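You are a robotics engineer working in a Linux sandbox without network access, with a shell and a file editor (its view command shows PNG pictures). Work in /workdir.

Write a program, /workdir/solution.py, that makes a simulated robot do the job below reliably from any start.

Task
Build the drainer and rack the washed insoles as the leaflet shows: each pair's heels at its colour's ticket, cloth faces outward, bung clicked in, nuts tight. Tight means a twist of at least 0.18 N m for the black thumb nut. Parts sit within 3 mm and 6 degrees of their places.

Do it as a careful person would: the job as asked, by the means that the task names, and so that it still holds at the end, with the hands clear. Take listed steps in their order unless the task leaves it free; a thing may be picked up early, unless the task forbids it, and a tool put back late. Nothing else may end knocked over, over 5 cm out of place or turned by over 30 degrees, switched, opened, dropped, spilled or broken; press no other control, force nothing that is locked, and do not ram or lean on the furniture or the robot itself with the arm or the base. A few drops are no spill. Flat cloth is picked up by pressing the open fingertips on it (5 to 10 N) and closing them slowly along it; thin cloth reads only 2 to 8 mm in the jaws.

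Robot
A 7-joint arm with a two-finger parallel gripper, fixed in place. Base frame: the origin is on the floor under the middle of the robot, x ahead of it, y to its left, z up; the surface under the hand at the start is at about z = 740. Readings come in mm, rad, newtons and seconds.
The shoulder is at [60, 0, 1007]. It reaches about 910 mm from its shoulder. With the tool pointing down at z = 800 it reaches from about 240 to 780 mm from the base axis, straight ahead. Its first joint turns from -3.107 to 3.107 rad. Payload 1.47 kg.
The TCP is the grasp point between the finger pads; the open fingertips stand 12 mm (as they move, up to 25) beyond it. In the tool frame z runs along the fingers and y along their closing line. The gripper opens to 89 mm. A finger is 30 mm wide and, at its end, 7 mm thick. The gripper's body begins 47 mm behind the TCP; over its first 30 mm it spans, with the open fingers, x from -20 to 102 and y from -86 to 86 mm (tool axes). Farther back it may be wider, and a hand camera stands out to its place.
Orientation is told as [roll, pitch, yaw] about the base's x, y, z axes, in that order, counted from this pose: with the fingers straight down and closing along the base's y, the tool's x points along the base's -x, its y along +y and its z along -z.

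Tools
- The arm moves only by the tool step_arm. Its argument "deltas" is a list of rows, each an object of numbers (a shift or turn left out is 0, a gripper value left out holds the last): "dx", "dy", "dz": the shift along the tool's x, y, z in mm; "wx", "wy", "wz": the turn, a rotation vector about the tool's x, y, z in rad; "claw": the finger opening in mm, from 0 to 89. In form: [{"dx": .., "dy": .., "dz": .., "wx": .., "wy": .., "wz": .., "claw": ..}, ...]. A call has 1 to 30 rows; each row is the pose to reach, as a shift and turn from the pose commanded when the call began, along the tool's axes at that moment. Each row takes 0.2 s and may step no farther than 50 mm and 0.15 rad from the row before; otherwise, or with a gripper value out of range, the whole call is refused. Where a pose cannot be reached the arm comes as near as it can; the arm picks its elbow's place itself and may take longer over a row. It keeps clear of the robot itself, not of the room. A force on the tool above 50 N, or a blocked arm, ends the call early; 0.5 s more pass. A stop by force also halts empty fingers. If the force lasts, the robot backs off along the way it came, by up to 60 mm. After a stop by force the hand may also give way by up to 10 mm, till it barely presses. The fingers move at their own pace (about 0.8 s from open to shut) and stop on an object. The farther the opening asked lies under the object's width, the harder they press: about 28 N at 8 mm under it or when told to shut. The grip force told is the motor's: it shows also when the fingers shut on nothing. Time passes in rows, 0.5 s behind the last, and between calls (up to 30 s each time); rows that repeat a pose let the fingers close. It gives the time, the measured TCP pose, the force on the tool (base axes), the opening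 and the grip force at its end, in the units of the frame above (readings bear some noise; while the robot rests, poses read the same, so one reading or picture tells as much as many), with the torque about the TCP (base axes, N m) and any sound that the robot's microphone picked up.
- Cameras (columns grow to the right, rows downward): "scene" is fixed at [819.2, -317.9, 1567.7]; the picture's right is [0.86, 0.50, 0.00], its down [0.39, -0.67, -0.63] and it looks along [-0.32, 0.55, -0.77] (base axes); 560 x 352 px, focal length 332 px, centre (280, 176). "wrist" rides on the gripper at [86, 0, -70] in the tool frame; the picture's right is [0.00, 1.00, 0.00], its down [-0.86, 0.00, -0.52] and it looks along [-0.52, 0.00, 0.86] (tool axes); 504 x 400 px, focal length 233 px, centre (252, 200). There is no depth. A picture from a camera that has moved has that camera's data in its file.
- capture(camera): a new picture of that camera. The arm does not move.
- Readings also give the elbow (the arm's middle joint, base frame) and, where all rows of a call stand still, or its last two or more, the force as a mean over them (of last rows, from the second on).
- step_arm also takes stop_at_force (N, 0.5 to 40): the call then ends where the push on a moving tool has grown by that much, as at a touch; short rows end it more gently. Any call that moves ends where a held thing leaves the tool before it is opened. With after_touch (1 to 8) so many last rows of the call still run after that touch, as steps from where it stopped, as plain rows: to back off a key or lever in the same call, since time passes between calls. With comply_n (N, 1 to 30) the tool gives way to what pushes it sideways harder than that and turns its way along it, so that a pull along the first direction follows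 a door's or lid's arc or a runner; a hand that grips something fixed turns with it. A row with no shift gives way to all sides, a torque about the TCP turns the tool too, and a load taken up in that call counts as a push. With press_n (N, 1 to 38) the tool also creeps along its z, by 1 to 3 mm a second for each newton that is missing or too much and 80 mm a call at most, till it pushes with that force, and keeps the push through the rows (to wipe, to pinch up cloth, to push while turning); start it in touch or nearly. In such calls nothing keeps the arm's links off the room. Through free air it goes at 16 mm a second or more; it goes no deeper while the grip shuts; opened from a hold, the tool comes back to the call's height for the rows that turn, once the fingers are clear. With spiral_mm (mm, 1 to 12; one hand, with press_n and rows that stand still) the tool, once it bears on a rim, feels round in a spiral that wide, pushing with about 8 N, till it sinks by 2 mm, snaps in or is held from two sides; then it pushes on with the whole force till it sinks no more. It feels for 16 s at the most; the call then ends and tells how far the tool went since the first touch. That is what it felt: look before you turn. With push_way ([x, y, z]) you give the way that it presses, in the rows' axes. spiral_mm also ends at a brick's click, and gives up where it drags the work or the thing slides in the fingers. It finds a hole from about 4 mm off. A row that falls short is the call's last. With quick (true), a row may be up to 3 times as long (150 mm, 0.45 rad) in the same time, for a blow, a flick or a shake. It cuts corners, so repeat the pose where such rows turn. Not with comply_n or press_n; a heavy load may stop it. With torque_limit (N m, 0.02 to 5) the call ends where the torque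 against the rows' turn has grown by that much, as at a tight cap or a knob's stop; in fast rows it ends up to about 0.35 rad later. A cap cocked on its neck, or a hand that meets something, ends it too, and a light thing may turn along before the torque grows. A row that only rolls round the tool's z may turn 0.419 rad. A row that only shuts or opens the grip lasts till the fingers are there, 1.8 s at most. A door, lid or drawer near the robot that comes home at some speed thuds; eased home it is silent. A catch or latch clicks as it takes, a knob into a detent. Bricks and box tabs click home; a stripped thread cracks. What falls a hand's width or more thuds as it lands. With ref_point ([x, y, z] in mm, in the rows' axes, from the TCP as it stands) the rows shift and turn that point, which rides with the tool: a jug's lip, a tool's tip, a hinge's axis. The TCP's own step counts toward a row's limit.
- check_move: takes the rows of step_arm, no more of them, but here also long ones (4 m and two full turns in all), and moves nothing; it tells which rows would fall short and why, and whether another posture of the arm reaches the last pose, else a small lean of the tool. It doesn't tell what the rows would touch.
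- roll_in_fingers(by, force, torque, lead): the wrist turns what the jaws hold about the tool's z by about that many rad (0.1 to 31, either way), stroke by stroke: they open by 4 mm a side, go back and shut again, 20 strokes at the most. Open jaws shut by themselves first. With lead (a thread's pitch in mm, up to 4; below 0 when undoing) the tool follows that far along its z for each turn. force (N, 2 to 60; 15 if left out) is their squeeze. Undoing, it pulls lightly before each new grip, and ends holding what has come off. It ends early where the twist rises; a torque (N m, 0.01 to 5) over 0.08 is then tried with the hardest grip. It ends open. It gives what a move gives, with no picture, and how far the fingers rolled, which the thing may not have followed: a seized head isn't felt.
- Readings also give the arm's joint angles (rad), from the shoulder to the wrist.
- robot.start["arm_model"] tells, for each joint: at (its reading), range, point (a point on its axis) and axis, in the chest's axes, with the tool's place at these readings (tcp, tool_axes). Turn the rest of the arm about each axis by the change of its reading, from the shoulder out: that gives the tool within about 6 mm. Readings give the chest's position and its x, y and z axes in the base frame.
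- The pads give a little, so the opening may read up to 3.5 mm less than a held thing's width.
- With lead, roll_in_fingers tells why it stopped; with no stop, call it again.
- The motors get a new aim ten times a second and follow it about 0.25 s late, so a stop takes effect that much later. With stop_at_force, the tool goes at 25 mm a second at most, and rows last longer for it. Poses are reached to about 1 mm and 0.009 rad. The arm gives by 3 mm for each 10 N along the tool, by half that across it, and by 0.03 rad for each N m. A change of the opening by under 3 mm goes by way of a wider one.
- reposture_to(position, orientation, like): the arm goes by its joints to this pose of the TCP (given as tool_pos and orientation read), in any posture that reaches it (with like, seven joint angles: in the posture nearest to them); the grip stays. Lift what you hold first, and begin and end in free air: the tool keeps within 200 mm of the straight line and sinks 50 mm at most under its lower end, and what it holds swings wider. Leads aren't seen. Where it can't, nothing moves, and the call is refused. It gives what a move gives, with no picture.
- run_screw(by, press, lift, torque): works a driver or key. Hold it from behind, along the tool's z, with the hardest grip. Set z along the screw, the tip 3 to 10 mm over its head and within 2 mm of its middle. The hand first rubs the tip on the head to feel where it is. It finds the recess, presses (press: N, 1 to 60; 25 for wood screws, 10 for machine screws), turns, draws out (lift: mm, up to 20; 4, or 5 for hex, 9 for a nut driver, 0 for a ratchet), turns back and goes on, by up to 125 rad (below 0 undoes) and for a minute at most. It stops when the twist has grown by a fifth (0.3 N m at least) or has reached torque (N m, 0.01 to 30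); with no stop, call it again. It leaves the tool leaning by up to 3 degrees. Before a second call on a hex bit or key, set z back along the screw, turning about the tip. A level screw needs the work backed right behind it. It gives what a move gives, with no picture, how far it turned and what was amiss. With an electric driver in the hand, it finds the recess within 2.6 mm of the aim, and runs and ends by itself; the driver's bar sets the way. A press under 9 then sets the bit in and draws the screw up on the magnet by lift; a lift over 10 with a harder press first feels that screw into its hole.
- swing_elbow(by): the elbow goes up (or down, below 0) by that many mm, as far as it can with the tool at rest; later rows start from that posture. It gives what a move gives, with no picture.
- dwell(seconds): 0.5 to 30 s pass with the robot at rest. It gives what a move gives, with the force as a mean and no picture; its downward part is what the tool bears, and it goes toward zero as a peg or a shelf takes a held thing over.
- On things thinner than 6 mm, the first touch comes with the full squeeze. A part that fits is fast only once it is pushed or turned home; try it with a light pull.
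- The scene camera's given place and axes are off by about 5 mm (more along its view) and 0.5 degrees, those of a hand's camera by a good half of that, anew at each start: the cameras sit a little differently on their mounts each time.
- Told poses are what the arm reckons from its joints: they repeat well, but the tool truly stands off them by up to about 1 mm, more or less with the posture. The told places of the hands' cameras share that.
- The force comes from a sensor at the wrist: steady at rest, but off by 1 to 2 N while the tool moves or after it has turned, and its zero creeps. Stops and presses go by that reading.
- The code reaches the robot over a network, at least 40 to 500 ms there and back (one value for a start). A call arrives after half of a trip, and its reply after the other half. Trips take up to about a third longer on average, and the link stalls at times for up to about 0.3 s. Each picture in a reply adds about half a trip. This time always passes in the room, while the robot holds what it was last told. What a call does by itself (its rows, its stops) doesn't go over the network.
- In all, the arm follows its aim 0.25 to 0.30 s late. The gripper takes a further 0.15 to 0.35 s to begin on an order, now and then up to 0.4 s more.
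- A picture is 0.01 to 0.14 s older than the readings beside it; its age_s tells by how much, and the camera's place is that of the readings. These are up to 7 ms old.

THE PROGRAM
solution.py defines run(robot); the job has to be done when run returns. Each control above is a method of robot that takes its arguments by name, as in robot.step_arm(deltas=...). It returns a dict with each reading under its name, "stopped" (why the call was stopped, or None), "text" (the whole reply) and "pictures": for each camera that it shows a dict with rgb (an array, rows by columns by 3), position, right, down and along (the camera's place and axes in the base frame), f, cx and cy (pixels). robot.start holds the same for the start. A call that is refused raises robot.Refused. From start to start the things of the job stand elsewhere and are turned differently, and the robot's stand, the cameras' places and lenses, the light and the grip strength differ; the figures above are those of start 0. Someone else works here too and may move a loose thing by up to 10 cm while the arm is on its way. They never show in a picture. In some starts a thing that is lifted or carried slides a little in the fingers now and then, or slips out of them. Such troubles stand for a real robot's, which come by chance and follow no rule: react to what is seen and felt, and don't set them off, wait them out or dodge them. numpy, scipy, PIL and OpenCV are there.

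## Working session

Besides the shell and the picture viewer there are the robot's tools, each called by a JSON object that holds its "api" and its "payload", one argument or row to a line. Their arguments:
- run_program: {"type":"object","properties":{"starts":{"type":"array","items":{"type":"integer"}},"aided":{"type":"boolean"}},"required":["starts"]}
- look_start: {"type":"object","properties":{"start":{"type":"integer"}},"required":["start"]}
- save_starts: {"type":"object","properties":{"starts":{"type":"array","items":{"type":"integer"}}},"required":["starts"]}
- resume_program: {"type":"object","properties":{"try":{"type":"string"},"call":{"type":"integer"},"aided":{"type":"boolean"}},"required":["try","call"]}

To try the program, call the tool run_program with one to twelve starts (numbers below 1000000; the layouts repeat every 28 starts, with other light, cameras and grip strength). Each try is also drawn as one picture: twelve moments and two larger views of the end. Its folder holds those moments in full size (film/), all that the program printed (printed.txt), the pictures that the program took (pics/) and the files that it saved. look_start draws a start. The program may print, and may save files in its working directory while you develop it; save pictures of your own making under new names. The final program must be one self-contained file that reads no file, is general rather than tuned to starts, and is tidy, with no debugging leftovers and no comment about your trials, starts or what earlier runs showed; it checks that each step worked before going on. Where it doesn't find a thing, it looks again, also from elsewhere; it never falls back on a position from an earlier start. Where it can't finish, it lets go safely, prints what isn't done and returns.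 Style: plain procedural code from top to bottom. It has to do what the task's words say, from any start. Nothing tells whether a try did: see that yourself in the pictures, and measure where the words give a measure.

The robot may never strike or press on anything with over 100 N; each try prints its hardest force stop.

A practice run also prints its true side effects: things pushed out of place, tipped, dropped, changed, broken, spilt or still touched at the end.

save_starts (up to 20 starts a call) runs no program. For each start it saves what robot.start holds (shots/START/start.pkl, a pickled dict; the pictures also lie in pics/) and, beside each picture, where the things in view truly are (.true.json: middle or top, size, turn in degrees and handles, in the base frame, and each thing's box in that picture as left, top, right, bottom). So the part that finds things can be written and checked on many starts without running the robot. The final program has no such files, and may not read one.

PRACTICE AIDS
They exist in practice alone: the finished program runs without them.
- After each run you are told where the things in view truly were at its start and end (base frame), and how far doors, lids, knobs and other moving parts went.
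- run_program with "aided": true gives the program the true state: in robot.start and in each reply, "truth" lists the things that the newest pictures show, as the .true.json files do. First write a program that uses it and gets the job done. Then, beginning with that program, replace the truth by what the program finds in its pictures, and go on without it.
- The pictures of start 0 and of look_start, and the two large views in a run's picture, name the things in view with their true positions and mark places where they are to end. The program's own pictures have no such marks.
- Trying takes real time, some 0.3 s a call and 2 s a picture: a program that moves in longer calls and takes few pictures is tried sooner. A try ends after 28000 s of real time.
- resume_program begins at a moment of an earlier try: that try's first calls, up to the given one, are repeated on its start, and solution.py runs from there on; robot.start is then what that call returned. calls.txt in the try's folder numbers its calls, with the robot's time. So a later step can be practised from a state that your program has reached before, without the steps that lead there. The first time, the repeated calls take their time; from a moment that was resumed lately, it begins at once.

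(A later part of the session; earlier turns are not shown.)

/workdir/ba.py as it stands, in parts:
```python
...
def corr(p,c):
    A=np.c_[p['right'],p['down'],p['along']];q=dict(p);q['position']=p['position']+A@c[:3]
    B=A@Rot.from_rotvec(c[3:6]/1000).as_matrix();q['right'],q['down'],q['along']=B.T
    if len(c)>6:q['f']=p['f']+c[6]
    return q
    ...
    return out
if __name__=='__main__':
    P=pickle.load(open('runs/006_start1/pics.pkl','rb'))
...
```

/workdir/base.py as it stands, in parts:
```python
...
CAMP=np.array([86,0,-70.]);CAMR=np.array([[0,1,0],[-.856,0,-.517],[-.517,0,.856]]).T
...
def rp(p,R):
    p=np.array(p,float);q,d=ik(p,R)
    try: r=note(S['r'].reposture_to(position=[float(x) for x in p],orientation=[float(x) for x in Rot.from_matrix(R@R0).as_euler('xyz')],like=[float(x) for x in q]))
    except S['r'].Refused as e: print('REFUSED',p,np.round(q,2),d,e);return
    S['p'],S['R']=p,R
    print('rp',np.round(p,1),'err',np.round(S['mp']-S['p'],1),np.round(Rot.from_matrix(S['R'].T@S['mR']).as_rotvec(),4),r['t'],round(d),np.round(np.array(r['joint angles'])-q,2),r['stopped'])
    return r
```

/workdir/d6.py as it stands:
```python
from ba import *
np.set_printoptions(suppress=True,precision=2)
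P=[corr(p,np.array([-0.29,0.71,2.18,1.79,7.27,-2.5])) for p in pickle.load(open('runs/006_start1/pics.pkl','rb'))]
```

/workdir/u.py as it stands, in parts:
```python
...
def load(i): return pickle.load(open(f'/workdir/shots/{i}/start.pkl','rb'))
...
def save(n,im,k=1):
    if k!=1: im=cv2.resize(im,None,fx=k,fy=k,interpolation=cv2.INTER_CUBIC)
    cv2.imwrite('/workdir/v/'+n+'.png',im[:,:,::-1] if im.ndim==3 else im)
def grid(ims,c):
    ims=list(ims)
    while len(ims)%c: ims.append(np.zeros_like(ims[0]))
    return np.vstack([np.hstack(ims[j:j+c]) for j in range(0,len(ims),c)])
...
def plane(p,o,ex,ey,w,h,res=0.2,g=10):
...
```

```bash
cd /workdir; grep -E "^(go|rp|REF|out|ft_f)" runs/007_start1/printed.txt | cut -c1-150 | sed 's/  */ /g' | head -45;  cat >> d6.py <<'E'
Q=[corr(p,np.array([-0.29,0.71,2.18,1.79,7.27,-2.5])) for p in pickle.load(open('runs/007_start1/pics.pkl','rb'))]
E
python3 - <<'E'
from d6 import *
save('a',grid([p['rgb'][:300] for p in Q[:20]],4))
E
```

```text
rp [ 419.5 -302.8 1130. ] err [0. 0.3 0.2] [-0.0024 -0. 0.0015] 3.4 480 [ 0.03 0. -0.03 -0. -0.01 0. 0.01] None
rp [ 527.7 -46.9 1130. ] err [-0.1 -0.6 -0.1] [ 0.0006 0.001 -0.0023] 5.9 480 [-0. -0. 0. 0. 0. -0. -0.] None
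rp [ 472.5 225.3 1130. ] err [ 0.2 -0.7 -0.5] [-0.0049 -0.002 -0.0006] 8.5 480 [-0.02 0. 0.02 -0. -0. 0. -0. ] None
rp [ 273.2 418.9 1130. ] err [-0.2 0.1 0.4] [ 0.0004 0. -0.0015] 10.3 480 [-0.03 0. 0.03 -0. 0.01 0. -0.01] None
rp [521.2 312.8 964.6] err [-0.1 0.8 0.5] [ 0. -0.003 0.0026] 14.6 523 [ 0.01 0. -0.01 -0. 0. -0. -0. ] None
rp [523.2 315.2 964.6] err [-0.8 0.7 0. ] [-0. -0.002 -0.0036] 17.4 526 [-0.04 0. 0.05 -0. -0.02 0. 0.01] None
rp [520.9 317.2 964.6] err [-0.1 0.5 0. ] [-0.002 0. -0.0026] 20.3 525 [-0.04 -0. 0.05 0. -0.02 -0. 0.01] None
rp [518.8 314.9 964.6] err [-0.5 -0.1 0.2] [-0.002 -0.002 0.0014] 23.1 522 [-0.08 -0. 0.09 0.01 -0.03 -0. 0.02] None
REFUSED [510.05585944 484.32923832 863.69814879] [ 0.97 1.26 0. 0.4 -0.39 1.95 -0.73] 701.1770745849325 it found no way there; nothing moved
rp [ 500. 300. 1000.] err [0.1 0.8 0.2] [-0.002 0. -0.0006] 28.2 516 [ 0.07 0. -0.07 -0. 0.01 0. -0.01] None
rp [ 520. 200. 1000.] err [-0.6 0.3 -0.4] [ 0. 0. -0.0004] 30.5 489 [ 0.08 -0. -0.08 0. 0.01 -0. -0. ] None
rp [538.2 124.7 930.7] err [-0.2 0.2 0.1] [-0.0027 -0.003 0.0005] 32.2 441 [ 0.02 0. -0.02 -0. 0. 0.01 -0. ] None
rp [ 520. 0. 1000.] err [ 0. -0.1 0.7] [ 0. -0.003 0.0006] 34.0 453 [ 0.06 -0. -0.06 -0. 0. 0. 0. ] None
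rp [ 597.7 -336.8 946.7] err [-0.1 0.4 -0.2] [-0.004 0. -0.0024] 36.5 589 [ 0.02 0. -0.03 -0.01 0.02 0.01 -0.01] None
rp [ 545.5 -343.2 946.7] err [0.2 0.5 0.2] [-0.002 0. -0.0014] 40.1 551 [ 0. -0. -0. 0. 0. 0. 0.] None
rp [ 548.2 -395.6 946.7] err [ 0. 0. -0.] [ 0.002 -0. -0.0006] 43.0 583 [ 0. 0. -0. -0. 0. 0. -0.] None
rp [ 610. -370. 935.] err [ 0. 0.3 -0.3] [0.003 0.001 0.0014] 44.8 612 [-0.01 0. 0.01 -0.01 -0.01 0. 0.01] None
rp [ 610. -370. 935.] err [0.1 0.5 0.2] [ 0.003 0.002 -0.0016] 47.6 612 [ 0.01 0. -0.01 -0. 0.01 0. -0.01] None
rp [ 610. -370. 935.] err [0.3 0. 0.2] [-0. -0.002 -0.0014] 50.5 612 [ 0.02 0. -0.04 -0.01 0.03 0. -0.01] None
rp [ 560. -520. 930.] err [-0.2 -0.4 0.2] [-0.0003 -0.003 0.0016] 53.0 617 [-0. 0. 0. -0.01 -0. 0.01 0. ] None
rp [ 600. -530. 800.] err [-0.4 0. 0.6] [ 0.0041 -0.001 0.0045] 54.3 641 [-0.01 0. 0.02 -0.01 -0.01 0.01 0.01] None
rp [ 474.6 -489. 792.9] err [-0.5 0.3 0.2] [0.002 0.003 0.0006] 56.3 566 [ 0.01 -0. -0.01 0.01 0.01 -0. -0.01] None
rp [ 511.3 -453.3 792.9] err [ 0.1 -0.2 -0.1] [ 0.002 -0. -0.0024] 58.8 565 [-0.01 -0. 0.01 0. -0.01 -0. 0. ] None
rp [ 470. -430. 950.] err [-0.1 0.2 -0.3] [ 0.005 0.002 -0.0034] 60.3 552 [ 0.01 -0. -0.01 0.01 0.01 -0.01 -0.01] None
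rp [ 380. -540. 900.] err [ 0.5 0. -0.2] [ 0.003 -0. -0.0014] 61.9 569 [ 0.01 -0. -0.01 -0. 0.01 -0. -0.01] None
rp [ 380. -540. 780.] err [ 0.5 -0.1 -0.1] [0.002 0.001 0.0006] 63.3 552 [ 0.02 -0. -0.02 0. 0.02 -0. -0.01] None
go [ 380. -540. 780.] err [0.6 0. 0. ] [0.002 0.001 0.0006] [0.1, 0.3, 0.5] 88.8 64.2 [-1.019, 0.75, -0.021, 1.513, 0.019, 0.876, -0.047]
ft_force: [0.2, 0.1, 0.4]
go [ 379.9 -539.9 752.9] err [0. 0. 0.] [0. 0. 0.] [0.2, 0.1, 0.4] 88.8 68.0 [-1.018, 0.798, -0.023, 1.515, 0.023, 0.827, -0.049] []
ft_force: [0.2, -0.1, 0.1]
go [ 379.9 -539.9 782.9] err [ 0.6 -0.1 0.3] [ 0.002 0.002 -0.001] [0.1, -0.1, 0.3] 88.8 70.1 [-1.016, 0.745, -0.026, 1.511, 0.024, 0.881, -0.049] 
rp [ 380. -540. 780.] err [ 0.2 -0.2 -0.5] [0.002 0.002 0.0006] 71.0 552 [ 0.02 0. -0.03 0. 0.02 -0. -0.02] None
go [ 380. -540. 780.] err [ 0.1 -0.2 0. ] [0.002 0.002 0.0006] [0.3, 0.6, 0.1] 40.0 72.5 [-1.016, 0.75, -0.026, 1.511, 0.024, 0.878, -0.051]
ft_force: [-0.1, 0.2, 0.8]
go [ 380.1 -540. 764.8] err [0. 0. 0.] [0. 0. 0.] [-0.1, 0.2, 0.8] 40.0 75.2 [-1.014, 0.777, -0.028, 1.513, 0.026, 0.85, -0.051] []
ft_force: [0.1, 0.1, 0.5]
go [ 380.1 -540. 794.8] err [ 0.5 -0.2 0. ] [ 0. 0.002 -0. ] [0.0, 0.2, 0.0] 40.0 77.3 [-1.012, 0.726, -0.03, 1.508, 0.028, 0.904, -0.051] []
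rp [ 380. -540. 780.] err [0. 0. 0.3] [0.002 0.004 0.0006] 78.3 552 [ 0.02 -0. -0.03 0. 0.03 -0. -0.02] None
go [ 380. -540. 780.] err [-0.3 0.3 -0.1] [0.002 0.002 0.0006] [0.0, -0.1, 0.2] 20.0 80.0 [-1.012, 0.749, -0.031, 1.515, 0.03, 0.876, -0.052]
ft_force: [0.0, 0.1, 0.5]
go [ 379.8 -540. 766.1] err [0. 0. 0.] [0. 0. 0.] [0.0, 0.1, 0.5] 20.0 82.6 [-1.011, 0.775, -0.031, 1.515, 0.031, 0.852, -0.054] []
ft_force: [0.0, 0.1, 0.2]
go [ 379.8 -540. 796.1] err [0.8 0. 0.3] [0. 0. 0.] [-0.2, 0.0, -0.1] 20.0 84.8 [-1.009, 0.724, -0.037, 1.508, 0.031, 0.908, -0.054] []
rp [ 380. -540. 780.] err [ 0.1 -0.1 0.1] [0.002 0.002 0.0006] 85.8 552 [ 0.03 -0. -0.04 0. 0.03 -0. -0.02] None
go [ 380. -540. 780.] err [ 0. 0.2 -0.3] [0.002 0.002 0.0006] [-0.1, 0.1, -0.1] 6.0 87.0 [-1.007, 0.75, -0.037, 1.513, 0.033, 0.876, -0.056]
```

View /workdir/v/a.png

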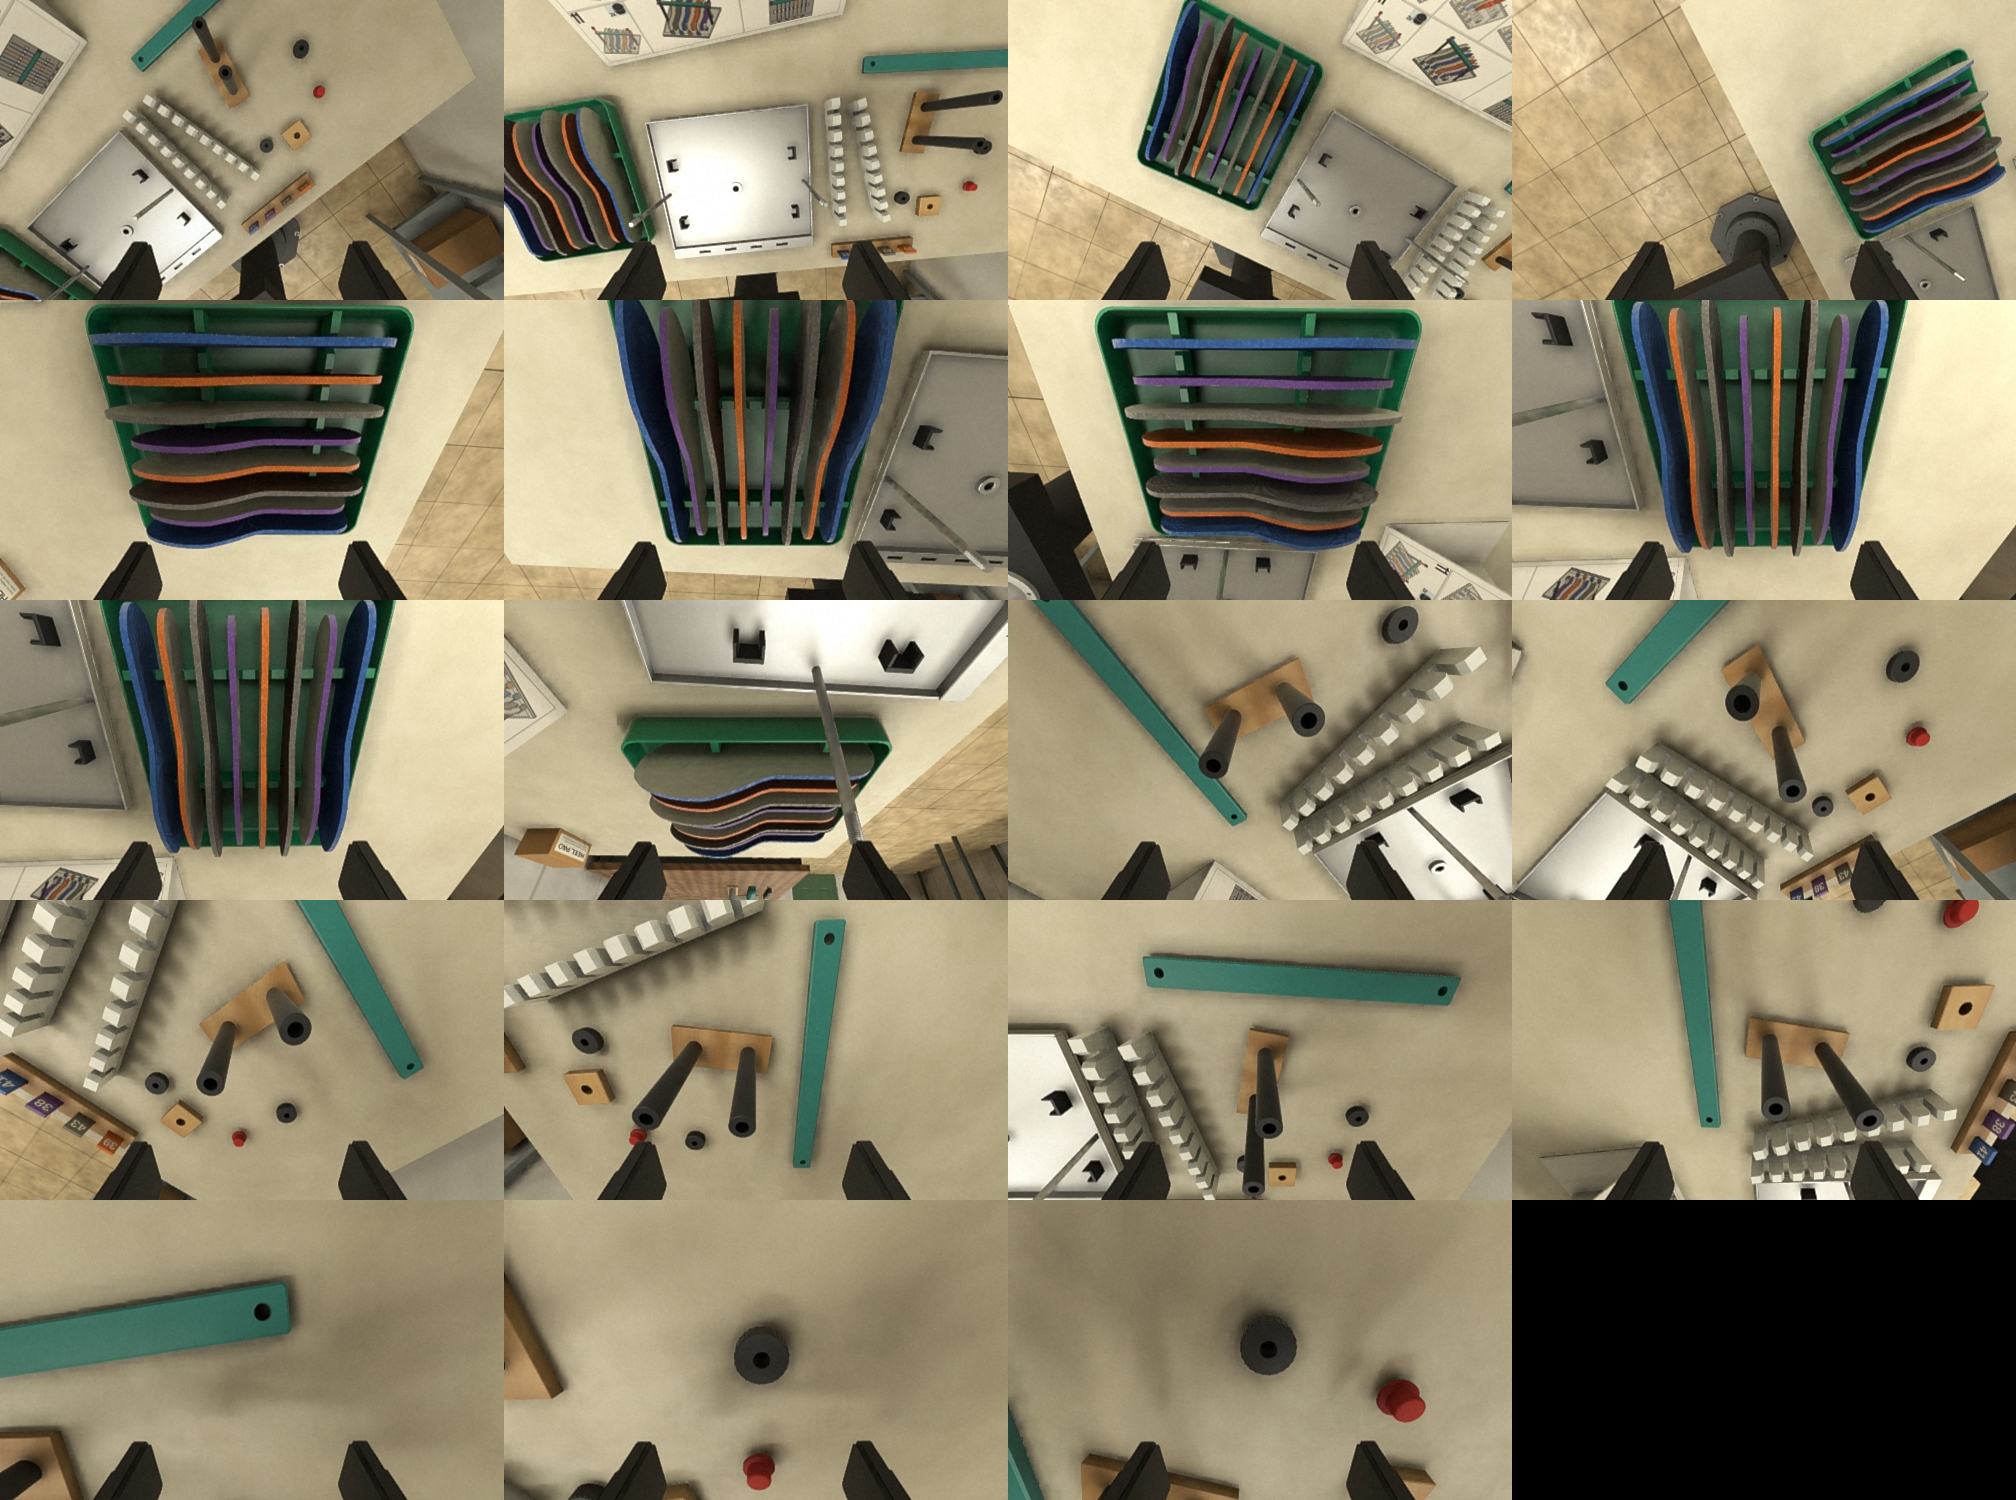

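```bash
cd /workdir; python3 - <<'E'
from d6 import *
X=[0,-1,0];Y=[1,0,0];Z=[0,0,1]
a=np.radians(3.6);c=np.array([np.cos(a),np.sin(a),0]);n=np.array([-c[1],c[0],0])
o=np.array([527,217,790.])
A=[plane(Q[9],o-3*n,c,Z,320,120,1/3,10),plane(P[2],o-3*n,c,Z,320,120,1/3,10),plane(Q[5],o+3*n,c,Z,320,120,1/3,10),plane(Q[7],o+3*n,c,Z,320,120,1/3,10),
plane(Q[6],o+196*n+[0,0,-10],c,n,320,120,1/3,10),plane(Q[4],o+[0,0,-10],c,n,320,120,1/3,10)]
A=grid([cv2.resize(x,(960,360)) for x in A],2)
def pl(p,o,ex=X,ey=Y): return plane(p,o,ex,ey,60,60,.125,5)
B=grid([pl(Q[16],[668,-551,752]),pl(Q[17],[517,-501,752]),pl(Q[11],[602,-376,885]),pl(P[28],[517,-501,746],[np.sin(-2.7),-np.cos(-2.7),0],Z)],4)
save('a',np.vstack([A,B]))
E
```

```text
(no output)
```

View /workdir/v/a.png

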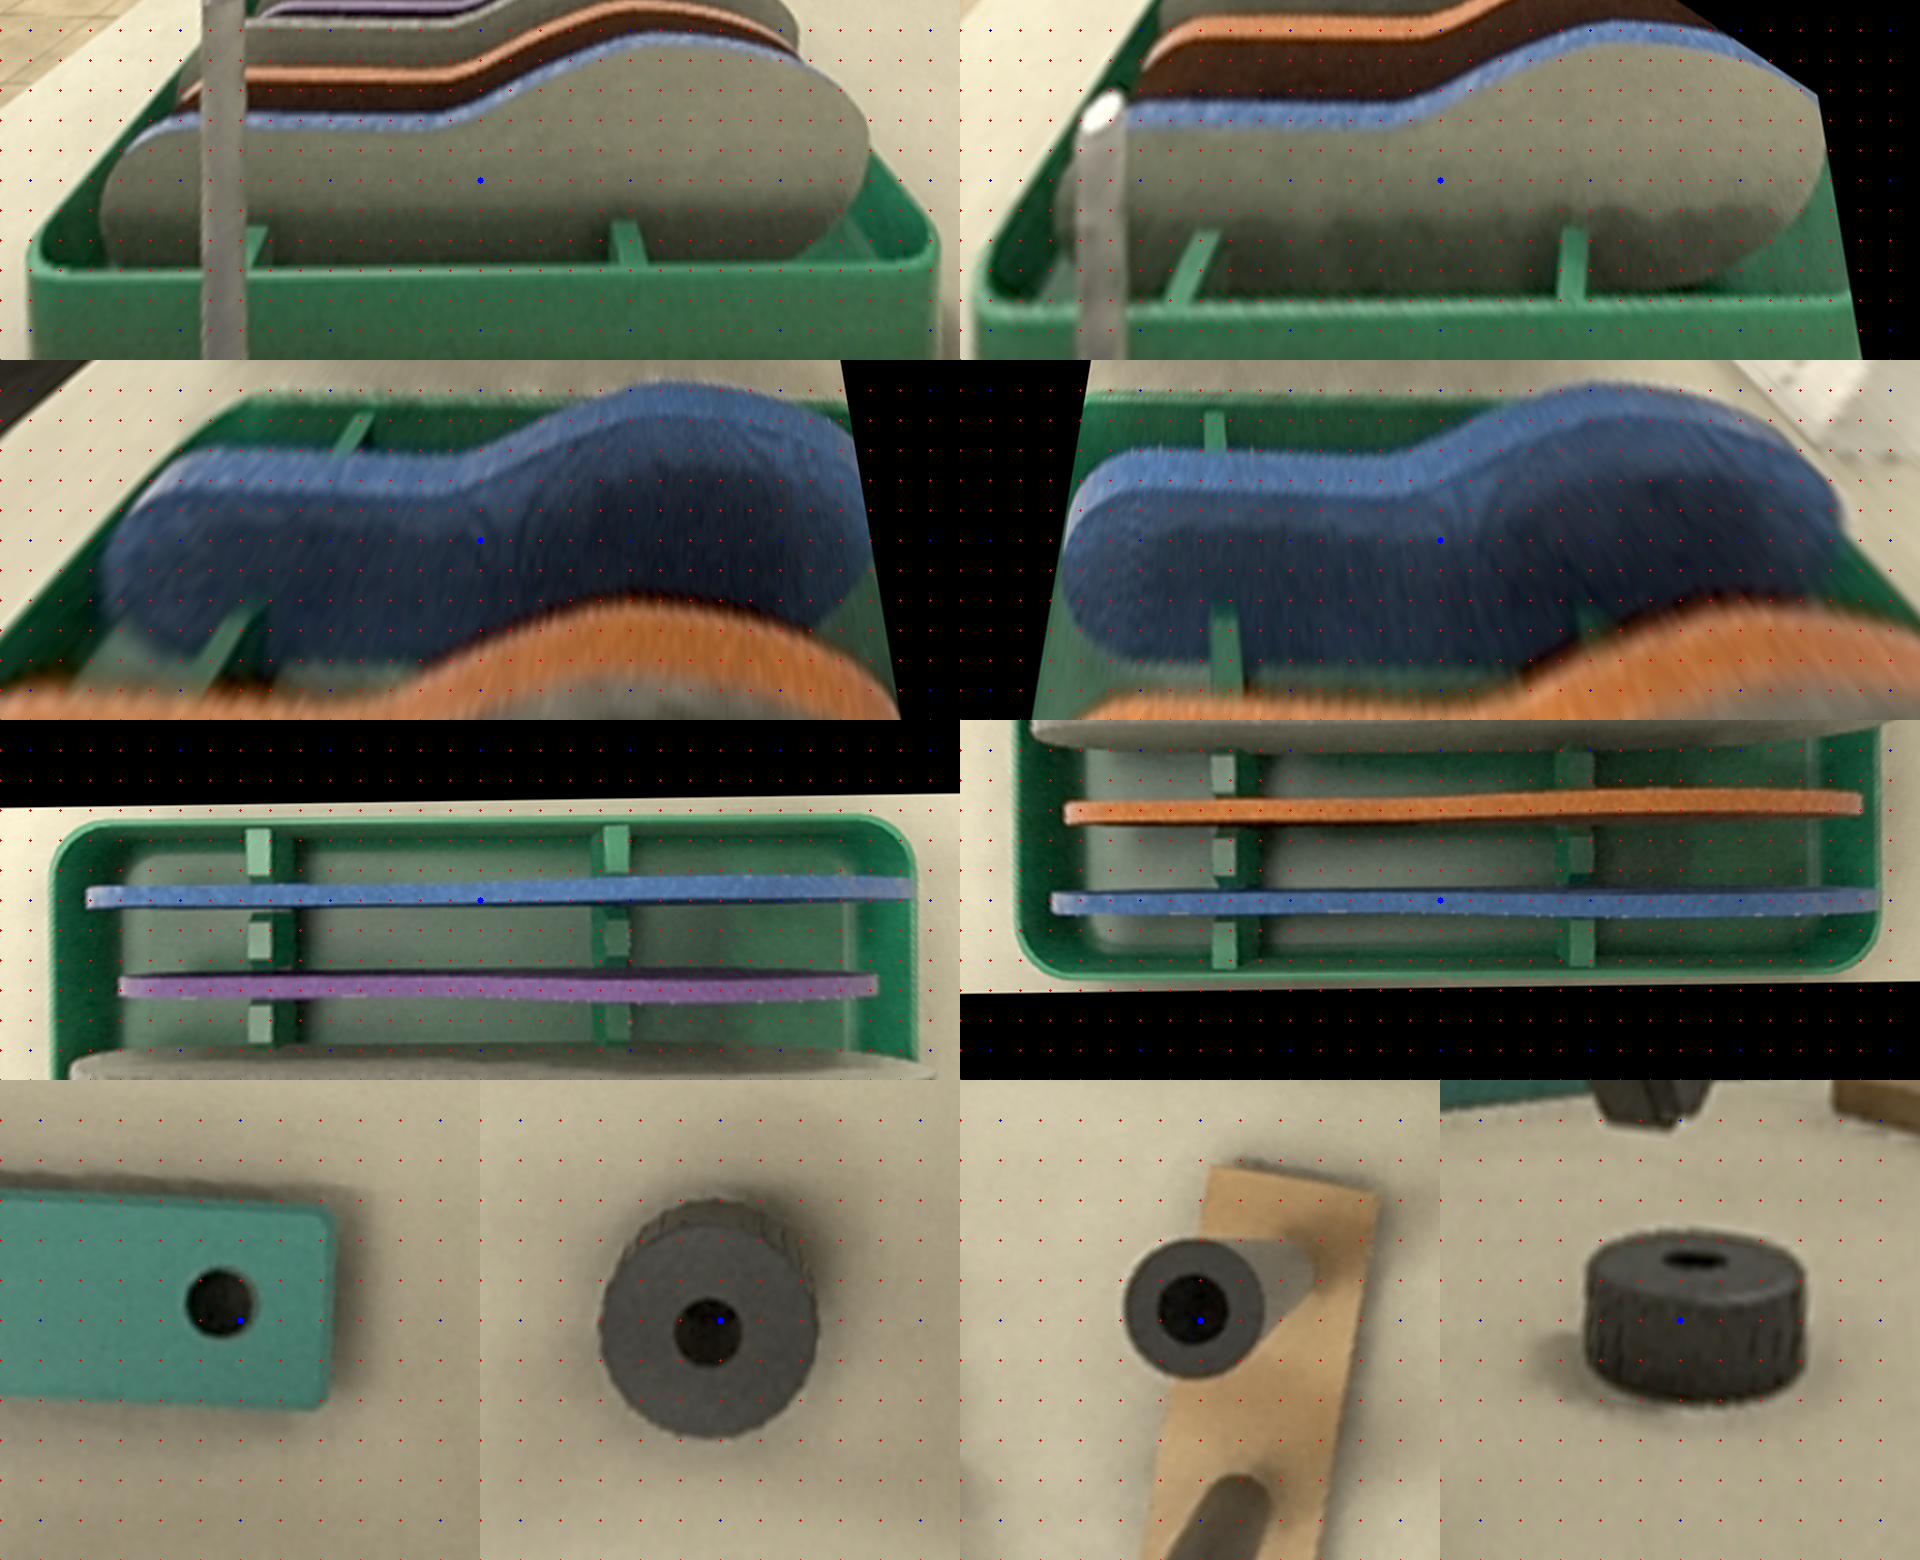

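```bash
cd /workdir; mkdir -p src; cat > src/a_geom.py <<'E'
# ---------------------------------------------------------------- poses and shapes

def pose(x=0.0, y=0.0, z=0.0, yaw=0.0):
    c, s = np.cos(yaw), np.sin(yaw)
    return np.array([[c, -s, 0, x], [s, c, 0, y], [0, 0, 1, z], [0, 0, 0, 1.0]])


def twist(shift=(0, 0, 0), turn=(0, 0, 0)):
    frame = np.eye(4)
    frame[:3, :3] = Rotation.from_rotvec(np.array(turn, float)).as_matrix()
    frame[:3, 3] = shift
    return frame


def apply(frame, points):
    return np.asarray(points, float) @ frame[:3, :3].T + frame[:3, 3]


def raised(frame, height):
    return pose(z=height) @ frame


def turn_of(frame):
    return Rotation.from_matrix(frame[:3, :3]).as_rotvec()


def yaw_of(frame):
    return np.arctan2(frame[1, 0], frame[0, 0])


def unit(vectors):
    return vectors / np.maximum(norm(vectors, axis=-1, keepdims=True), 1e-9)


def rectangle(x0, x1, y0, y1):
    return [(x0, y0), (x1, y0), (x1, y1), (x0, y1)]


def circle(radius, x=0.0, y=0.0, corners=20):
    angles = np.arange(corners) * 2 * np.pi / corners
    return np.c_[x + radius * np.cos(angles), y + radius * np.sin(angles)]


def prism(outline, low, high, colour, axis=2, caps=None):
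    """An outline drawn out along z (axis 2) or y (axis 1), with points along all its edges."""
    outline = np.array(outline, float)
    ahead = np.roll(outline, -1, 0)
    if np.sum(outline[:, 0] * ahead[:, 1] - outline[:, 1] * ahead[:, 0]) < 0:
        outline = outline[::-1]
    sides = np.roll(outline, -1, 0) - outline
    normals = unit(np.c_[sides[:, 1], -sides[:, 0], np.zeros(len(sides))])
    rows = []
    for i, (corner, side) in enumerate(zip(outline, sides)):
        count = int(norm(side) ** 0.7 / 1.9) + 1
        for part in (np.arange(count) + 0.5) / count:
            rows.append([(*(corner + part * side), high), (*unit(side), 0), normals[i], (0, 0, 1)])
            if high - low > 0.5:
                rows.append([(*(corner + part * side), low), (*unit(side), 0), normals[i], (0, 0, -1)])
        count = int((high - low) ** 0.7 / 1.9 + 0.5)
        for part in (np.arange(count) + 0.5) / max(count, 1):
            rows.append([(*corner, low + part * (high - low)), (0, 0, 1), normals[i - 1], normals[i]])
    order = [0, 1, 2] if axis == 2 else [0, 2, 1]
    bounds = np.array([(*outline.min(0), low), (*outline.max(0), high)])
    return dict(outline=outline, sides=sides, order=order, bounds=bounds, edges=np.array(rows)[:, :, order],
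                normals=np.vstack([normals, (0, 0, -1), (0, 0, 1)])[:, order],
                colours=np.array([colour] * len(sides) + list(caps or (colour, colour)), float))


def thing(kind, solids, frame, **more):
    return dict(kind=kind, solids=solids, pose=frame, edges=np.vstack([s['edges'] for s in solids]), **more)


def cast(things, eye, rays):
    """For each ray the distance to the nearest surface, its shaded colour and the index of its thing."""
    depth = np.where(rays[:, 2] < -1e-3, (STATE['table'] - eye[2]) / np.minimum(rays[:, 2], -1e-3), 1e5) + 1.0
    colour = np.tile(np.array(TABLE, float), (len(rays), 1))
    owner = np.full(len(rays), -1)
    for index, item in enumerate(things):
        start, ways = apply(inv(item['pose']), eye), rays @ item['pose'][:3, :3] + 1e-9
        for solid in item['solids']:
            origin, way = start[solid['order']], ways[:, solid['order']]
            first, second = (solid['bounds'][0] - origin) / way, (solid['bounds'][1] - origin) / way
            enter, leave = np.minimum(first, second), np.maximum(first, second)
            near = np.flatnonzero(np.maximum(enter.max(1), 0) < np.minimum(leave.min(1), depth))
            if not len(near):
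                continue
            way, enter, leave = way[near], enter[near, 2:], leave[near, 2:]
            offset, sides = solid['outline'] - origin[:2], solid['sides']
            cross = way[:, :1] * sides[:, 1] - way[:, 1:2] * sides[:, 0] + 1e-15
            reach = (offset[:, 0] * sides[:, 1] - offset[:, 1] * sides[:, 0]) / cross
            part = (offset[:, 0] * way[:, 1:2] - offset[:, 1] * way[:, :1]) / cross
            crossed = (part >= 0) & (part < 1) & (reach > enter)
            hits = np.where(crossed & (reach < leave) & (reach > 0), reach, np.inf)
            on_cap = (crossed.sum(1) % 2 == 1) & (enter[:, 0] > 0)
            face = np.where(on_cap, len(sides) + (way[:, 2] < 0), hits.argmin(1))
            reach = np.where(on_cap, enter[:, 0], hits.min(1))
            closer = reach < depth[near]
            near, face = near[closer], face[closer]
            upward = np.clip(solid['normals'][face] @ item['pose'][2, :3], 0, 1)
            depth[near], owner[near] = reach[closer], index
            colour[near] = solid['colours'][face] * (0.65 + 0.35 * upward)[:, None]
    return depth, colour, owner


E
cat > src/c_edges.py <<'E'
# ---------------------------------------------------------------- fitting shapes to pictures

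def camera_of(view):
    return view['told'] @ STATE['mount'] if view['hand'] else view['told']


def project(view, points):
    local = apply(inv(camera_of(view)), points)
    return local[..., :2] / np.maximum(local[..., 2:], 1.0) * view['f'] + view['centre']


def rays_of(view, pixels):
    flat = (np.asarray(pixels, float) - view['centre']) / view['f']
    return unit(np.c_[flat, np.ones(len(flat))]) @ camera_of(view)[:3, :3].T


def sample(image, pixels, how=cv2.INTER_LINEAR):
    pixels = np.float32(pixels)
    return cv2.remap(image, pixels[..., 0], pixels[..., 1], how, borderMode=cv2.BORDER_REPLICATE)


def inside(view, pixels, border=4):
    return np.all((pixels > border) & (pixels < np.array(view['rgb'].shape[1::-1]) - 1 - border), -1)


def seen_edges(view, item, others):
    """The edge points of a thing that a view should show: place, picture normal and change of colour."""
    frame, eye = item['pose'], camera_of(view)[:3, 3]
    point, tangent, face1, face2 = item['edges'].transpose(1, 0, 2)
    to_eye = apply(inv(frame), eye) - point
    front1, front2 = np.sum(face1 * to_eye, 1) > 0, np.sum(face2 * to_eye, 1) > 0
    pixel = project(view, apply(frame, point))
    keep = inside(view, pixel) & ((front1 != front2) | (front1 & (np.sum(face1 * face2, 1) < 0.87)))
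    point, tangent, pixel, distance = point[keep], tangent[keep], pixel[keep], norm(to_eye[keep], axis=1)
    along = unit(project(view, apply(frame, point + tangent)) - pixel)
    normal = np.c_[-along[:, 1], along[:, 0]]
    scene = [item] + [other for other in others if other['solids'] is not item['solids']] + view['hand']
    depth, colour, owner = cast(scene, eye, rays_of(view, np.vstack([pixel + 0.8 * normal, pixel - 0.8 * normal])))
    depth, colour, owner = depth.reshape(2, -1), colour.reshape(2, -1, 3), owner.reshape(2, -1)
    direct = cast(scene, eye, rays_of(view, pixel))[0]
    change = colour[0] - colour[1]
    keep = (direct > distance - 1.0) & (norm(change, axis=1) > 6) & (owner == 0).any(0)
    keep &= ~((owner > 0) & (depth < distance - 4)).any(0)
    if view['hand']:
        keep &= (owner != len(scene) - 1).all(0) | (norm(change, axis=1) > 60)
    return point[keep], normal[keep], change[keep]


def edge_strength(view, pixel, normal, change, steps):
    """How much the picture looks like the expected edge at the given steps along each normal."""
    places = pixel[:, None] + steps[:, None] * normal[:, None]
    ahead = sample(view['soft'], places + 0.7 * normal[:, None], cv2.INTER_CUBIC)
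    behind = sample(view['soft'], places - 0.7 * normal[:, None], cv2.INTER_CUBIC)
    known = norm(change, axis=1) > 105
    strength = np.where(known[:, None], np.sum((ahead - behind) * unit(change)[:, None], 2),
                        norm(ahead - behind, axis=2))
    return np.maximum(strength, 0) / (50 + (ahead + behind).mean((1, 2))[:, None] / 2)


def match_edges(view, frame, edges, reach):
    """For each edge point the step along its normal to the edge in the picture, and the trust in it."""
    point, normal, change = edges
    steps = np.arange(-reach - 0.5, reach + 0.6, 0.5)
    strength = edge_strength(view, project(view, apply(frame, point)), normal, change, steps)
    left, middle, right = strength[:, :-2], strength[:, 1:-1], strength[:, 2:]
    peaks = np.where((middle >= left) & (middle > right), middle, 0)
    best = np.argmax(peaks ** 0.7 * np.exp(-(steps[1:-1] / reach) ** 2), 1)
    left, middle, right, peak = (a[np.arange(len(best)), best] for a in (left, middle, right, peaks))
    step = steps[best + 1] + 0.25 * np.clip((right - left) / np.maximum(2 * middle - left - right, 1e-6), -1, 1)
    return step, peak ** 2 / (peak ** 2 + 0.1 ** 2)


def edge_rows(view, frame, point, normal):
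    """How each edge point moves along its normal with a twist of the thing and of the camera."""
    relative = inv(camera_of(view)) @ frame
    local = apply(relative, point)
    slope = np.c_[normal, -np.sum(normal * local[:, :2], 1) / local[:, 2]] * view['f'] / local[:, 2:]
    own = slope @ relative[:3, :3]
    return np.c_[own, np.cross(point, own)], -np.c_[slope, np.cross(local, slope)]


E
cat > geo.py <<'E'
import numpy as np,cv2,pickle,sys
from numpy.linalg import inv,norm
from scipy.spatial.transform import Rotation
from u import save,grid
from base import CAMP,CAMR
np.set_printoptions(suppress=True,precision=2,linewidth=170)
STATE=dict(table=740.,mount=np.eye(4));TABLE=(185,177,148)
exec(open('src/a_geom.py').read());exec(open('src/c_edges.py').read())
STEEL=(185,183,172);BLACK=(55,55,52);HOLE=(20,20,18);WHITE=(215,212,192);RED=(175,40,35);TEAL=(60,128,110);WOOD=(190,140,85)
G=dict(fl=8,rim=20,rail=21,wall=3,px=152,py=144,ry=118,sy=131,sx=12.7,sw=3.7,s1=28,s2=84,by=60,bi=7.7,bo=11.7,b0=109.7,b1=119.7,b2=123.7,bz=26,rx=138,rr=4,tr=3.5,tz=150,top=169,br=13,boz=15.5,hr=6.5,hz=1,
 cl=119,cw=7,ch=48,cs=4,cz=14,cc=4,cd=6,cp=28, kr=7.5,kz=22,fr=10.5,f0=6,f1=9,sr=6,nr=13.5,nz=12,nh=4,hx=138,hh=4.4,hl=152,hw=13,ht=12,pr=9,pb=4.5,pz=145,tw=12,tt=3,th=44)
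def models(g):
    g=type('g',(),g)
    pan=[prism(rectangle(-g.px+1,g.px-1,-g.py+1,g.py-1),0,g.fl,STEEL),prism(rectangle(-g.px,g.px,-g.py,-g.ry),0,g.rail,STEEL),
     prism([(g.px,-g.ry),(g.px,g.py),(-g.px,g.py),(-g.px,-g.ry),(-g.px+g.wall,-g.ry),(-g.px+g.wall,g.py-g.wall),(g.px-g.wall,g.py-g.wall),(g.px-g.wall,-g.ry)],0,g.rim,STEEL),
     prism(circle(g.br),g.fl,g.boz,STEEL),prism(circle(g.hr),g.boz,g.boz+.05,HOLE)]
    for s in(-1,1):
        pan+=[prism(rectangle(s*x-g.sx,s*x+g.sx,-g.sy-g.sw,-g.sy+g.sw),g.rail,g.rail+.05,(90,90,85)) for x in(g.s1,g.s2)]
        pan+=[prism(circle(g.rr,s*g.rx,0,16),g.fl,g.tz,STEEL),prism(circle(g.tr,s*g.rx,0,16),g.tz,g.top,STEEL)]
        pan+=[prism([(s*a,y+b) for a,b in((g.b0,-g.bo),(g.b2,-g.bo),(g.b2,g.bo),(g.b0,g.bo),(g.b0,g.bi),(g.b1,g.bi),(g.b1,-g.bi),(g.b0,-g.bi))],g.fl,g.bz,BLACK) for y in(-g.by,g.by)]
    o=[(g.cl,g.ch),(g.cl,0),(-g.cl,0),(-g.cl,g.ch)]
    for x in (np.arange(8)-3.5)*g.cp: o+=[(x-g.cs-g.cc,g.ch),(x-g.cs,g.ch-g.cd),(x-g.cs,g.cz),(x+g.cs,g.cz),(x+g.cs,g.ch-g.cd),(x+g.cs+g.cc,g.ch)]
    comb=lambda:[prism(o,-g.cw,g.cw,WHITE,1)]
    bung=[prism(circle(g.sr),0,g.f0,RED),prism(circle(g.fr),g.f0,g.f1,RED),prism(circle(g.kr),g.f1,g.kz,RED)]
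    nut=lambda:[prism(circle(g.nr),0,g.nz,BLACK),prism(circle(g.nh),g.nz,g.nz+.05,HOLE)]
    han=[prism(rectangle(-g.hl,g.hl,-g.hw,g.hw),0,g.ht,TEAL)]+[prism(circle(g.hh,s*g.hx),g.ht,g.ht+.05,HOLE) for s in(-1,1)]
    post=lambda:[prism(circle(g.pr),10,g.pz,BLACK),prism(circle(g.pb),g.pz,g.pz+.05,HOLE)]
    return [pan,comb(),comb(),bung,nut(),nut(),han,post(),post()]
def handm(w):
    return [prism(rectangle(-17,17,s*(w/2-1),s*(w/2+20)),-30,27,BLACK) for s in(-1,1)]+[prism(rectangle(-20,20,s*(w/2-1),s*(w/2+60)),-80,-15,BLACK) for s in(-1,1)]+[prism(rectangle(-40,40,-60,60),-150,-45,BLACK)]
def mk(p,mix):
    T=np.eye(4);T[:3,:3]=Rotation.from_matrix(np.c_[p['right'],p['down'],p['along']]).as_matrix();T[:3,3]=p['position']
    H=np.eye(4);H[:3,:3]=p['tR'];H[:3,3]=p['tp'];C=np.eye(4);C[:3,:3]=Rotation.from_matrix(CAMR).as_matrix();C[:3,3]=CAMP
    D=inv(T)@H@C;T=T@twist(D[:3,3]*mix[0],turn_of(D)*mix[1])
    return dict(told=T,f=p['f'],centre=np.array([p['cx'],p['cy']])-.5,rgb=p['rgb'],soft=cv2.GaussianBlur(np.float32(p['rgb']),(0,0),.6),hand=[thing('hand',handm(p['w']),H)])
def draw(v,T,k=3):
    im=cv2.resize(v['rgb'],None,fx=k,fy=k,interpolation=cv2.INTER_CUBIC)
    for t in T:
        e=seen_edges(v,t,T)
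        for q,c in zip(project(v,apply(t['pose'],e[0])),e[2]): cv2.circle(im,tuple(np.int32((q+.5)*k)),1,(255,0,0) if norm(c)>105 else (0,0,255),-1)
    return im
if __name__=='__main__':
  mix=(float(sys.argv[1]),float(sys.argv[2]))
  P=pickle.load(open('runs/006_start1/pics.pkl','rb'));Q=pickle.load(open('runs/007_start1/pics.pkl','rb'))
  V=[mk(p,mix) for p in P[:29]+Q[:3]+Q[9:]]
  r=np.radians
  poses=[pose(483,-4,740,r(-89.6)),pose(512,-204,740,r(4)),pose(509,-270,740,r(14)),pose(438,-484,740),pose(516,-500,740),pose(427,-348,740),pose(676,-412,740,r(-93)),pose(543,-365,740),pose(602,-376,740)]
  STATE['mount']=twist([-0.29,0.71,2.18],np.array([1.79,7.27,-2.5])/1000)
  try: G,poses,STATE['mount']=pickle.load(open('geo.pkl','rb'));its=(2,1.5,1.5)
  except: its=(4,4,3,3,2,2,1.5)
  K=list(G);nP=len(poses)*6
  for reach in its:
    T=[thing('',m,p) for m,p in zip(models(G),poses)]
    dE=[{} for t in T]
    for k in K:
        for e in(1e-3,-1e-3):
            M=[thing('',m,None)['edges'] for m in models({**G,k:G[k]+e})]
            if all(m.shape==t['edges'].shape for m,t in zip(M,T)):break
        for i,(m,t) in enumerate(zip(M,T)):
            d=(m[:,0]-t['edges'][:,0])/e
            if abs(d).max()>1e-6:dE[i][K.index(k)]=d
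    from scipy.spatial import cKDTree
    KT=[cKDTree(t['edges'][:,0]) for t in T]
    n=nP+7+len(K);A=np.zeros((n,n));b=np.zeros(n);rs=[];pv=[]
    for v in V:
        Av=np.diag([1,1,1,1e6,1e6,1e6])*.3;bv=np.zeros(6)
        for i,t in enumerate(T):
            e=seen_edges(v,t,T)
            if len(e[0])<5: continue
            st,w=match_edges(v,t['pose'],e,reach);w=w/(1+(st/(reach/4))**2)
            Jo,Jc=edge_rows(v,t['pose'],e[0],e[1]);J=np.zeros((len(st),n));J[:,i*6:i*6+6]=Jo;J[:,nP:nP+6]=Jc
            J[:,nP+6]=np.sum((project(v,apply(t['pose'],e[0]))-v['centre'])*e[1],1)/v['f']
            idx=KT[i].query(e[0])[1]
            for k,d in dE[i].items(): J[:,nP+7+k]=np.sum(Jo[:,:3]*d[idx],1)
            A+=J.T@(J*w[:,None]);b+=J.T@(w*st);rs.append(abs(st[w>.2]))
            Av+=Jc.T@(Jc*w[:,None]);bv+=Jc.T@(w*st)
        pv.append(np.linalg.solve(Av,bv)*[1,1,1,1e3,1e3,1e3])
    pr=np.r_[np.tile([.01,.01,1e5,1e9,1e9,100],len(T)),[.01]*3,[10]*3,1e6,[.5]*len(K)];pr[2]=.01
    x=np.linalg.solve(A+np.diag(pr),b)
    poses=[p@twist(x[i*6:i*6+3],x[i*6+3:i*6+6]) for i,p in enumerate(poses)]
    for p in poses:p[2,3]=poses[0][2,3]
    STATE['mount']=STATE['mount']@twist(x[nP:nP+3],x[nP+3:nP+6])
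    for k,d in zip(K,x[nP+7:]):G[k]+=d
    print(reach,np.median(np.concatenate(rs)),STATE['mount'][:3,3],turn_of(STATE['mount'])*1000,np.std(pv,0))
  print({k:round(float(v),2) for k,v in G.items()})
  for p in poses:print(p[:3,3],round(np.degrees(yaw_of(p)),2),end='; ')
  pickle.dump((G,poses,STATE['mount']),open('geo.pkl','wb'))
  T=[thing('',m,p) for m,p in zip(models(G),poses)]
  save('a',grid([draw(V[i],T,2)[:600] for i in (5,14,21,35)],2))
E
export OMP_NUM_THREADS=1; rm -f geo.pkl; time python3 geo.py 0 0; python3 geo.py 1 1 | head -3; python3 geo.py 1 0 | head -3;python3 geo.py 0 1 | head -3; python3 geo.py .5 .5
```

```text
4 0.7206646884077024 [-0.07  0.56  2.59] [1.85 5.91 0.57] [0.57 0.48 0.5  1.04 1.31 1.34]
4 0.5490817620494288 [0.11 0.23 3.  ] [1.53 4.79 2.61] [0.28 0.42 0.47 0.89 0.95 0.84]
3 0.3954204178376299 [0.2  0.22 3.  ] [1.45 4.24 3.5 ] [0.19 0.33 0.38 0.73 0.77 0.56]
3 0.3558909872148891 [0.24 0.27 2.96] [1.48 4.   3.94] [0.21 0.27 0.27 0.93 0.69 0.56]
2 0.2946007734945963 [0.25 0.35 2.87] [1.55 3.91 4.13] [0.18 0.24 0.25 0.75 0.55 0.47]
2 0.27755985461939825 [0.26 0.44 2.76] [1.59 3.87 4.22] [0.19 0.24 0.24 0.75 0.57 0.5 ]
1.5 0.23508350987489904 [0.27 0.49 2.7 ] [1.61 3.83 4.27] [0.15 0.21 0.22 0.61 0.45 0.43]
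{'fl': 8.5, 'rim': 17.97, 'rail': 21.45, 'wall': 0.22, 'px': 150.44, 'py': 142.74, 'ry': 119.32, 'sy': 131.32, 'sx': 12.46, 'sw': 3.32, 's1': 28.03, 's2': 84.16, 'by': 60.05, 'bi': 7.94, 'bo': 11.68, 'b0': 110.25, 'b1': 120.16, 'b2': 123.78, 'bz': 29.05, 'rx': 138.11, 'rr': 3.88, 'tr': 3.34, 'tz': 149.47, 'top': 169.1, 'br': 13.0, 'boz': 15.67, 'hr': 6.5, 'hz': 1.0, 'cl': 118.93, 'cw': 6.95, 'ch': 48.0, 'cs': 3.98, 'cz': 13.71, 'cc': 3.88, 'cd': 6.02, 'cp': 28.04, 'kr': 7.59, 'kz': 20.87, 'fr': 11.21, 'f0': 7.22, 'f1': 7.4, 'sr': 5.04, 'nr': 13.52, 'nz': 12.43, 'nh': 3.96, 'hx': 138.12, 'hh': 4.3, 'hl': 151.43, 'hw': 12.82, 'ht': 11.57, 'pr': 8.73, 'pb': 4.33, 'pz': 144.99, 'tw': 12.0, 'tt': 3.0, 'th': 44.0}
[483.91  -3.46 740.07] -89.7; [ 513.54 -203.31  740.07] 3.51; [ 510.58 -269.01  740.07] 14.0; [ 438.57 -483.08  740.07] -2.26; [ 515.72 -499.73  740.07] -3.56; [ 426.77 -347.85  740.07] 0.4; [ 677.53 -411.21  740.07] -93.23; [ 543.94 -364.5   740.07] 3.15; [ 603.01 -375.38  740.07] -4.23; 2 0.4779876278018583 [0.31 0.53 2.53] [1.63 3.67 3.68] [0.49 0.43 0.32 0.92 0.66 0.55]
1.5 0.33762607296294245 [0.34 0.64 2.31] [1.74 3.58 3.45] [0.31 0.31 0.3  0.55 0.49 0.41]
2 0.43331515320350833 [0.19 0.5  2.48] [1.64 4.06 4.06] [0.5  0.45 0.36 0.69 0.65 0.48]
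2 0.3266593481707016 [0.37 0.56 2.68] [1.7  3.46 3.86] [0.24 0.29 0.24 0.45 0.55 0.51]
1.5 0.24952685306565117 [0.42 0.65 2.6 ] [1.75 3.3  3.69] [0.16 0.24 0.2  0.45 0.45 0.45]
1.5 0.24528604717921626 [0.45 0.75 2.49] [1.78 3.2  3.57] [0.16 0.23 0.19 0.51 0.48 0.48]
2 0.32193968375181714 [0.41 0.89 2.15] [1.92 3.35 3.74] [0.36 0.37 0.32 0.74 0.73 0.54]
real	0m18.314s
user	0m18.148s
sys	0m0.108s
<string>:59: RuntimeWarning: invalid value encountered in scalar power
Traceback (most recent call last):
  File "/workdir/geo.py", line 53, in <module>
    T=[thing('',m,p) for m,p in zip(models(G),poses)]
                                    ~~~~~~^^^
  File "/workdir/geo.py", line 24, in models
    bung=[prism(circle(g.sr),0,g.f0,RED),prism(circle(g.fr),g.f0,g.f1,RED),prism(circle(g.kr),g.f1,g.kz,RED)]
                                         ~~~~~^^^^^^^^^^^^^^^^^^^^^^^^^^^^
  File "<string>", line 59, in prism
ValueError: cannot convert float NaN to integer
<string>:59: RuntimeWarning: invalid value encountered in scalar power
Traceback (most recent call last):
  File "/workdir/geo.py", line 53, in <module>
    T=[thing('',m,p) for m,p in zip(models(G),poses)]
                                    ~~~~~~^^^
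  File "/workdir/geo.py", line 24, in models
    bung=[prism(circle(g.sr),0,g.f0,RED),prism(circle(g.fr),g.f0,g.f1,RED),prism(circle(g.kr),g.f1,g.kz,RED)]
                                         ~~~~~^^^^^^^^^^^^^^^^^^^^^^^^^^^^
  File "<string>", line 59, in prism
ValueError: cannot convert float NaN to integer
<string>:59: RuntimeWarning: invalid value encountered in scalar power
Traceback (most recent call last):
  File "/workdir/geo.py", line 53, in <module>
    T=[thing('',m,p) for m,p in zip(models(G),poses)]
                                    ~~~~~~^^^
  File "/workdir/geo.py", line 24, in models
    bung=[prism(circle(g.sr),0,g.f0,RED),prism(circle(g.fr),g.f0,g.f1,RED),prism(circle(g.kr),g.f1,g.kz,RED)]
                                         ~~~~~^^^^^^^^^^^^^^^^^^^^^^^^^^^^
  File "<string>", line 59, in prism
ValueError: cannot convert float NaN to integer
```

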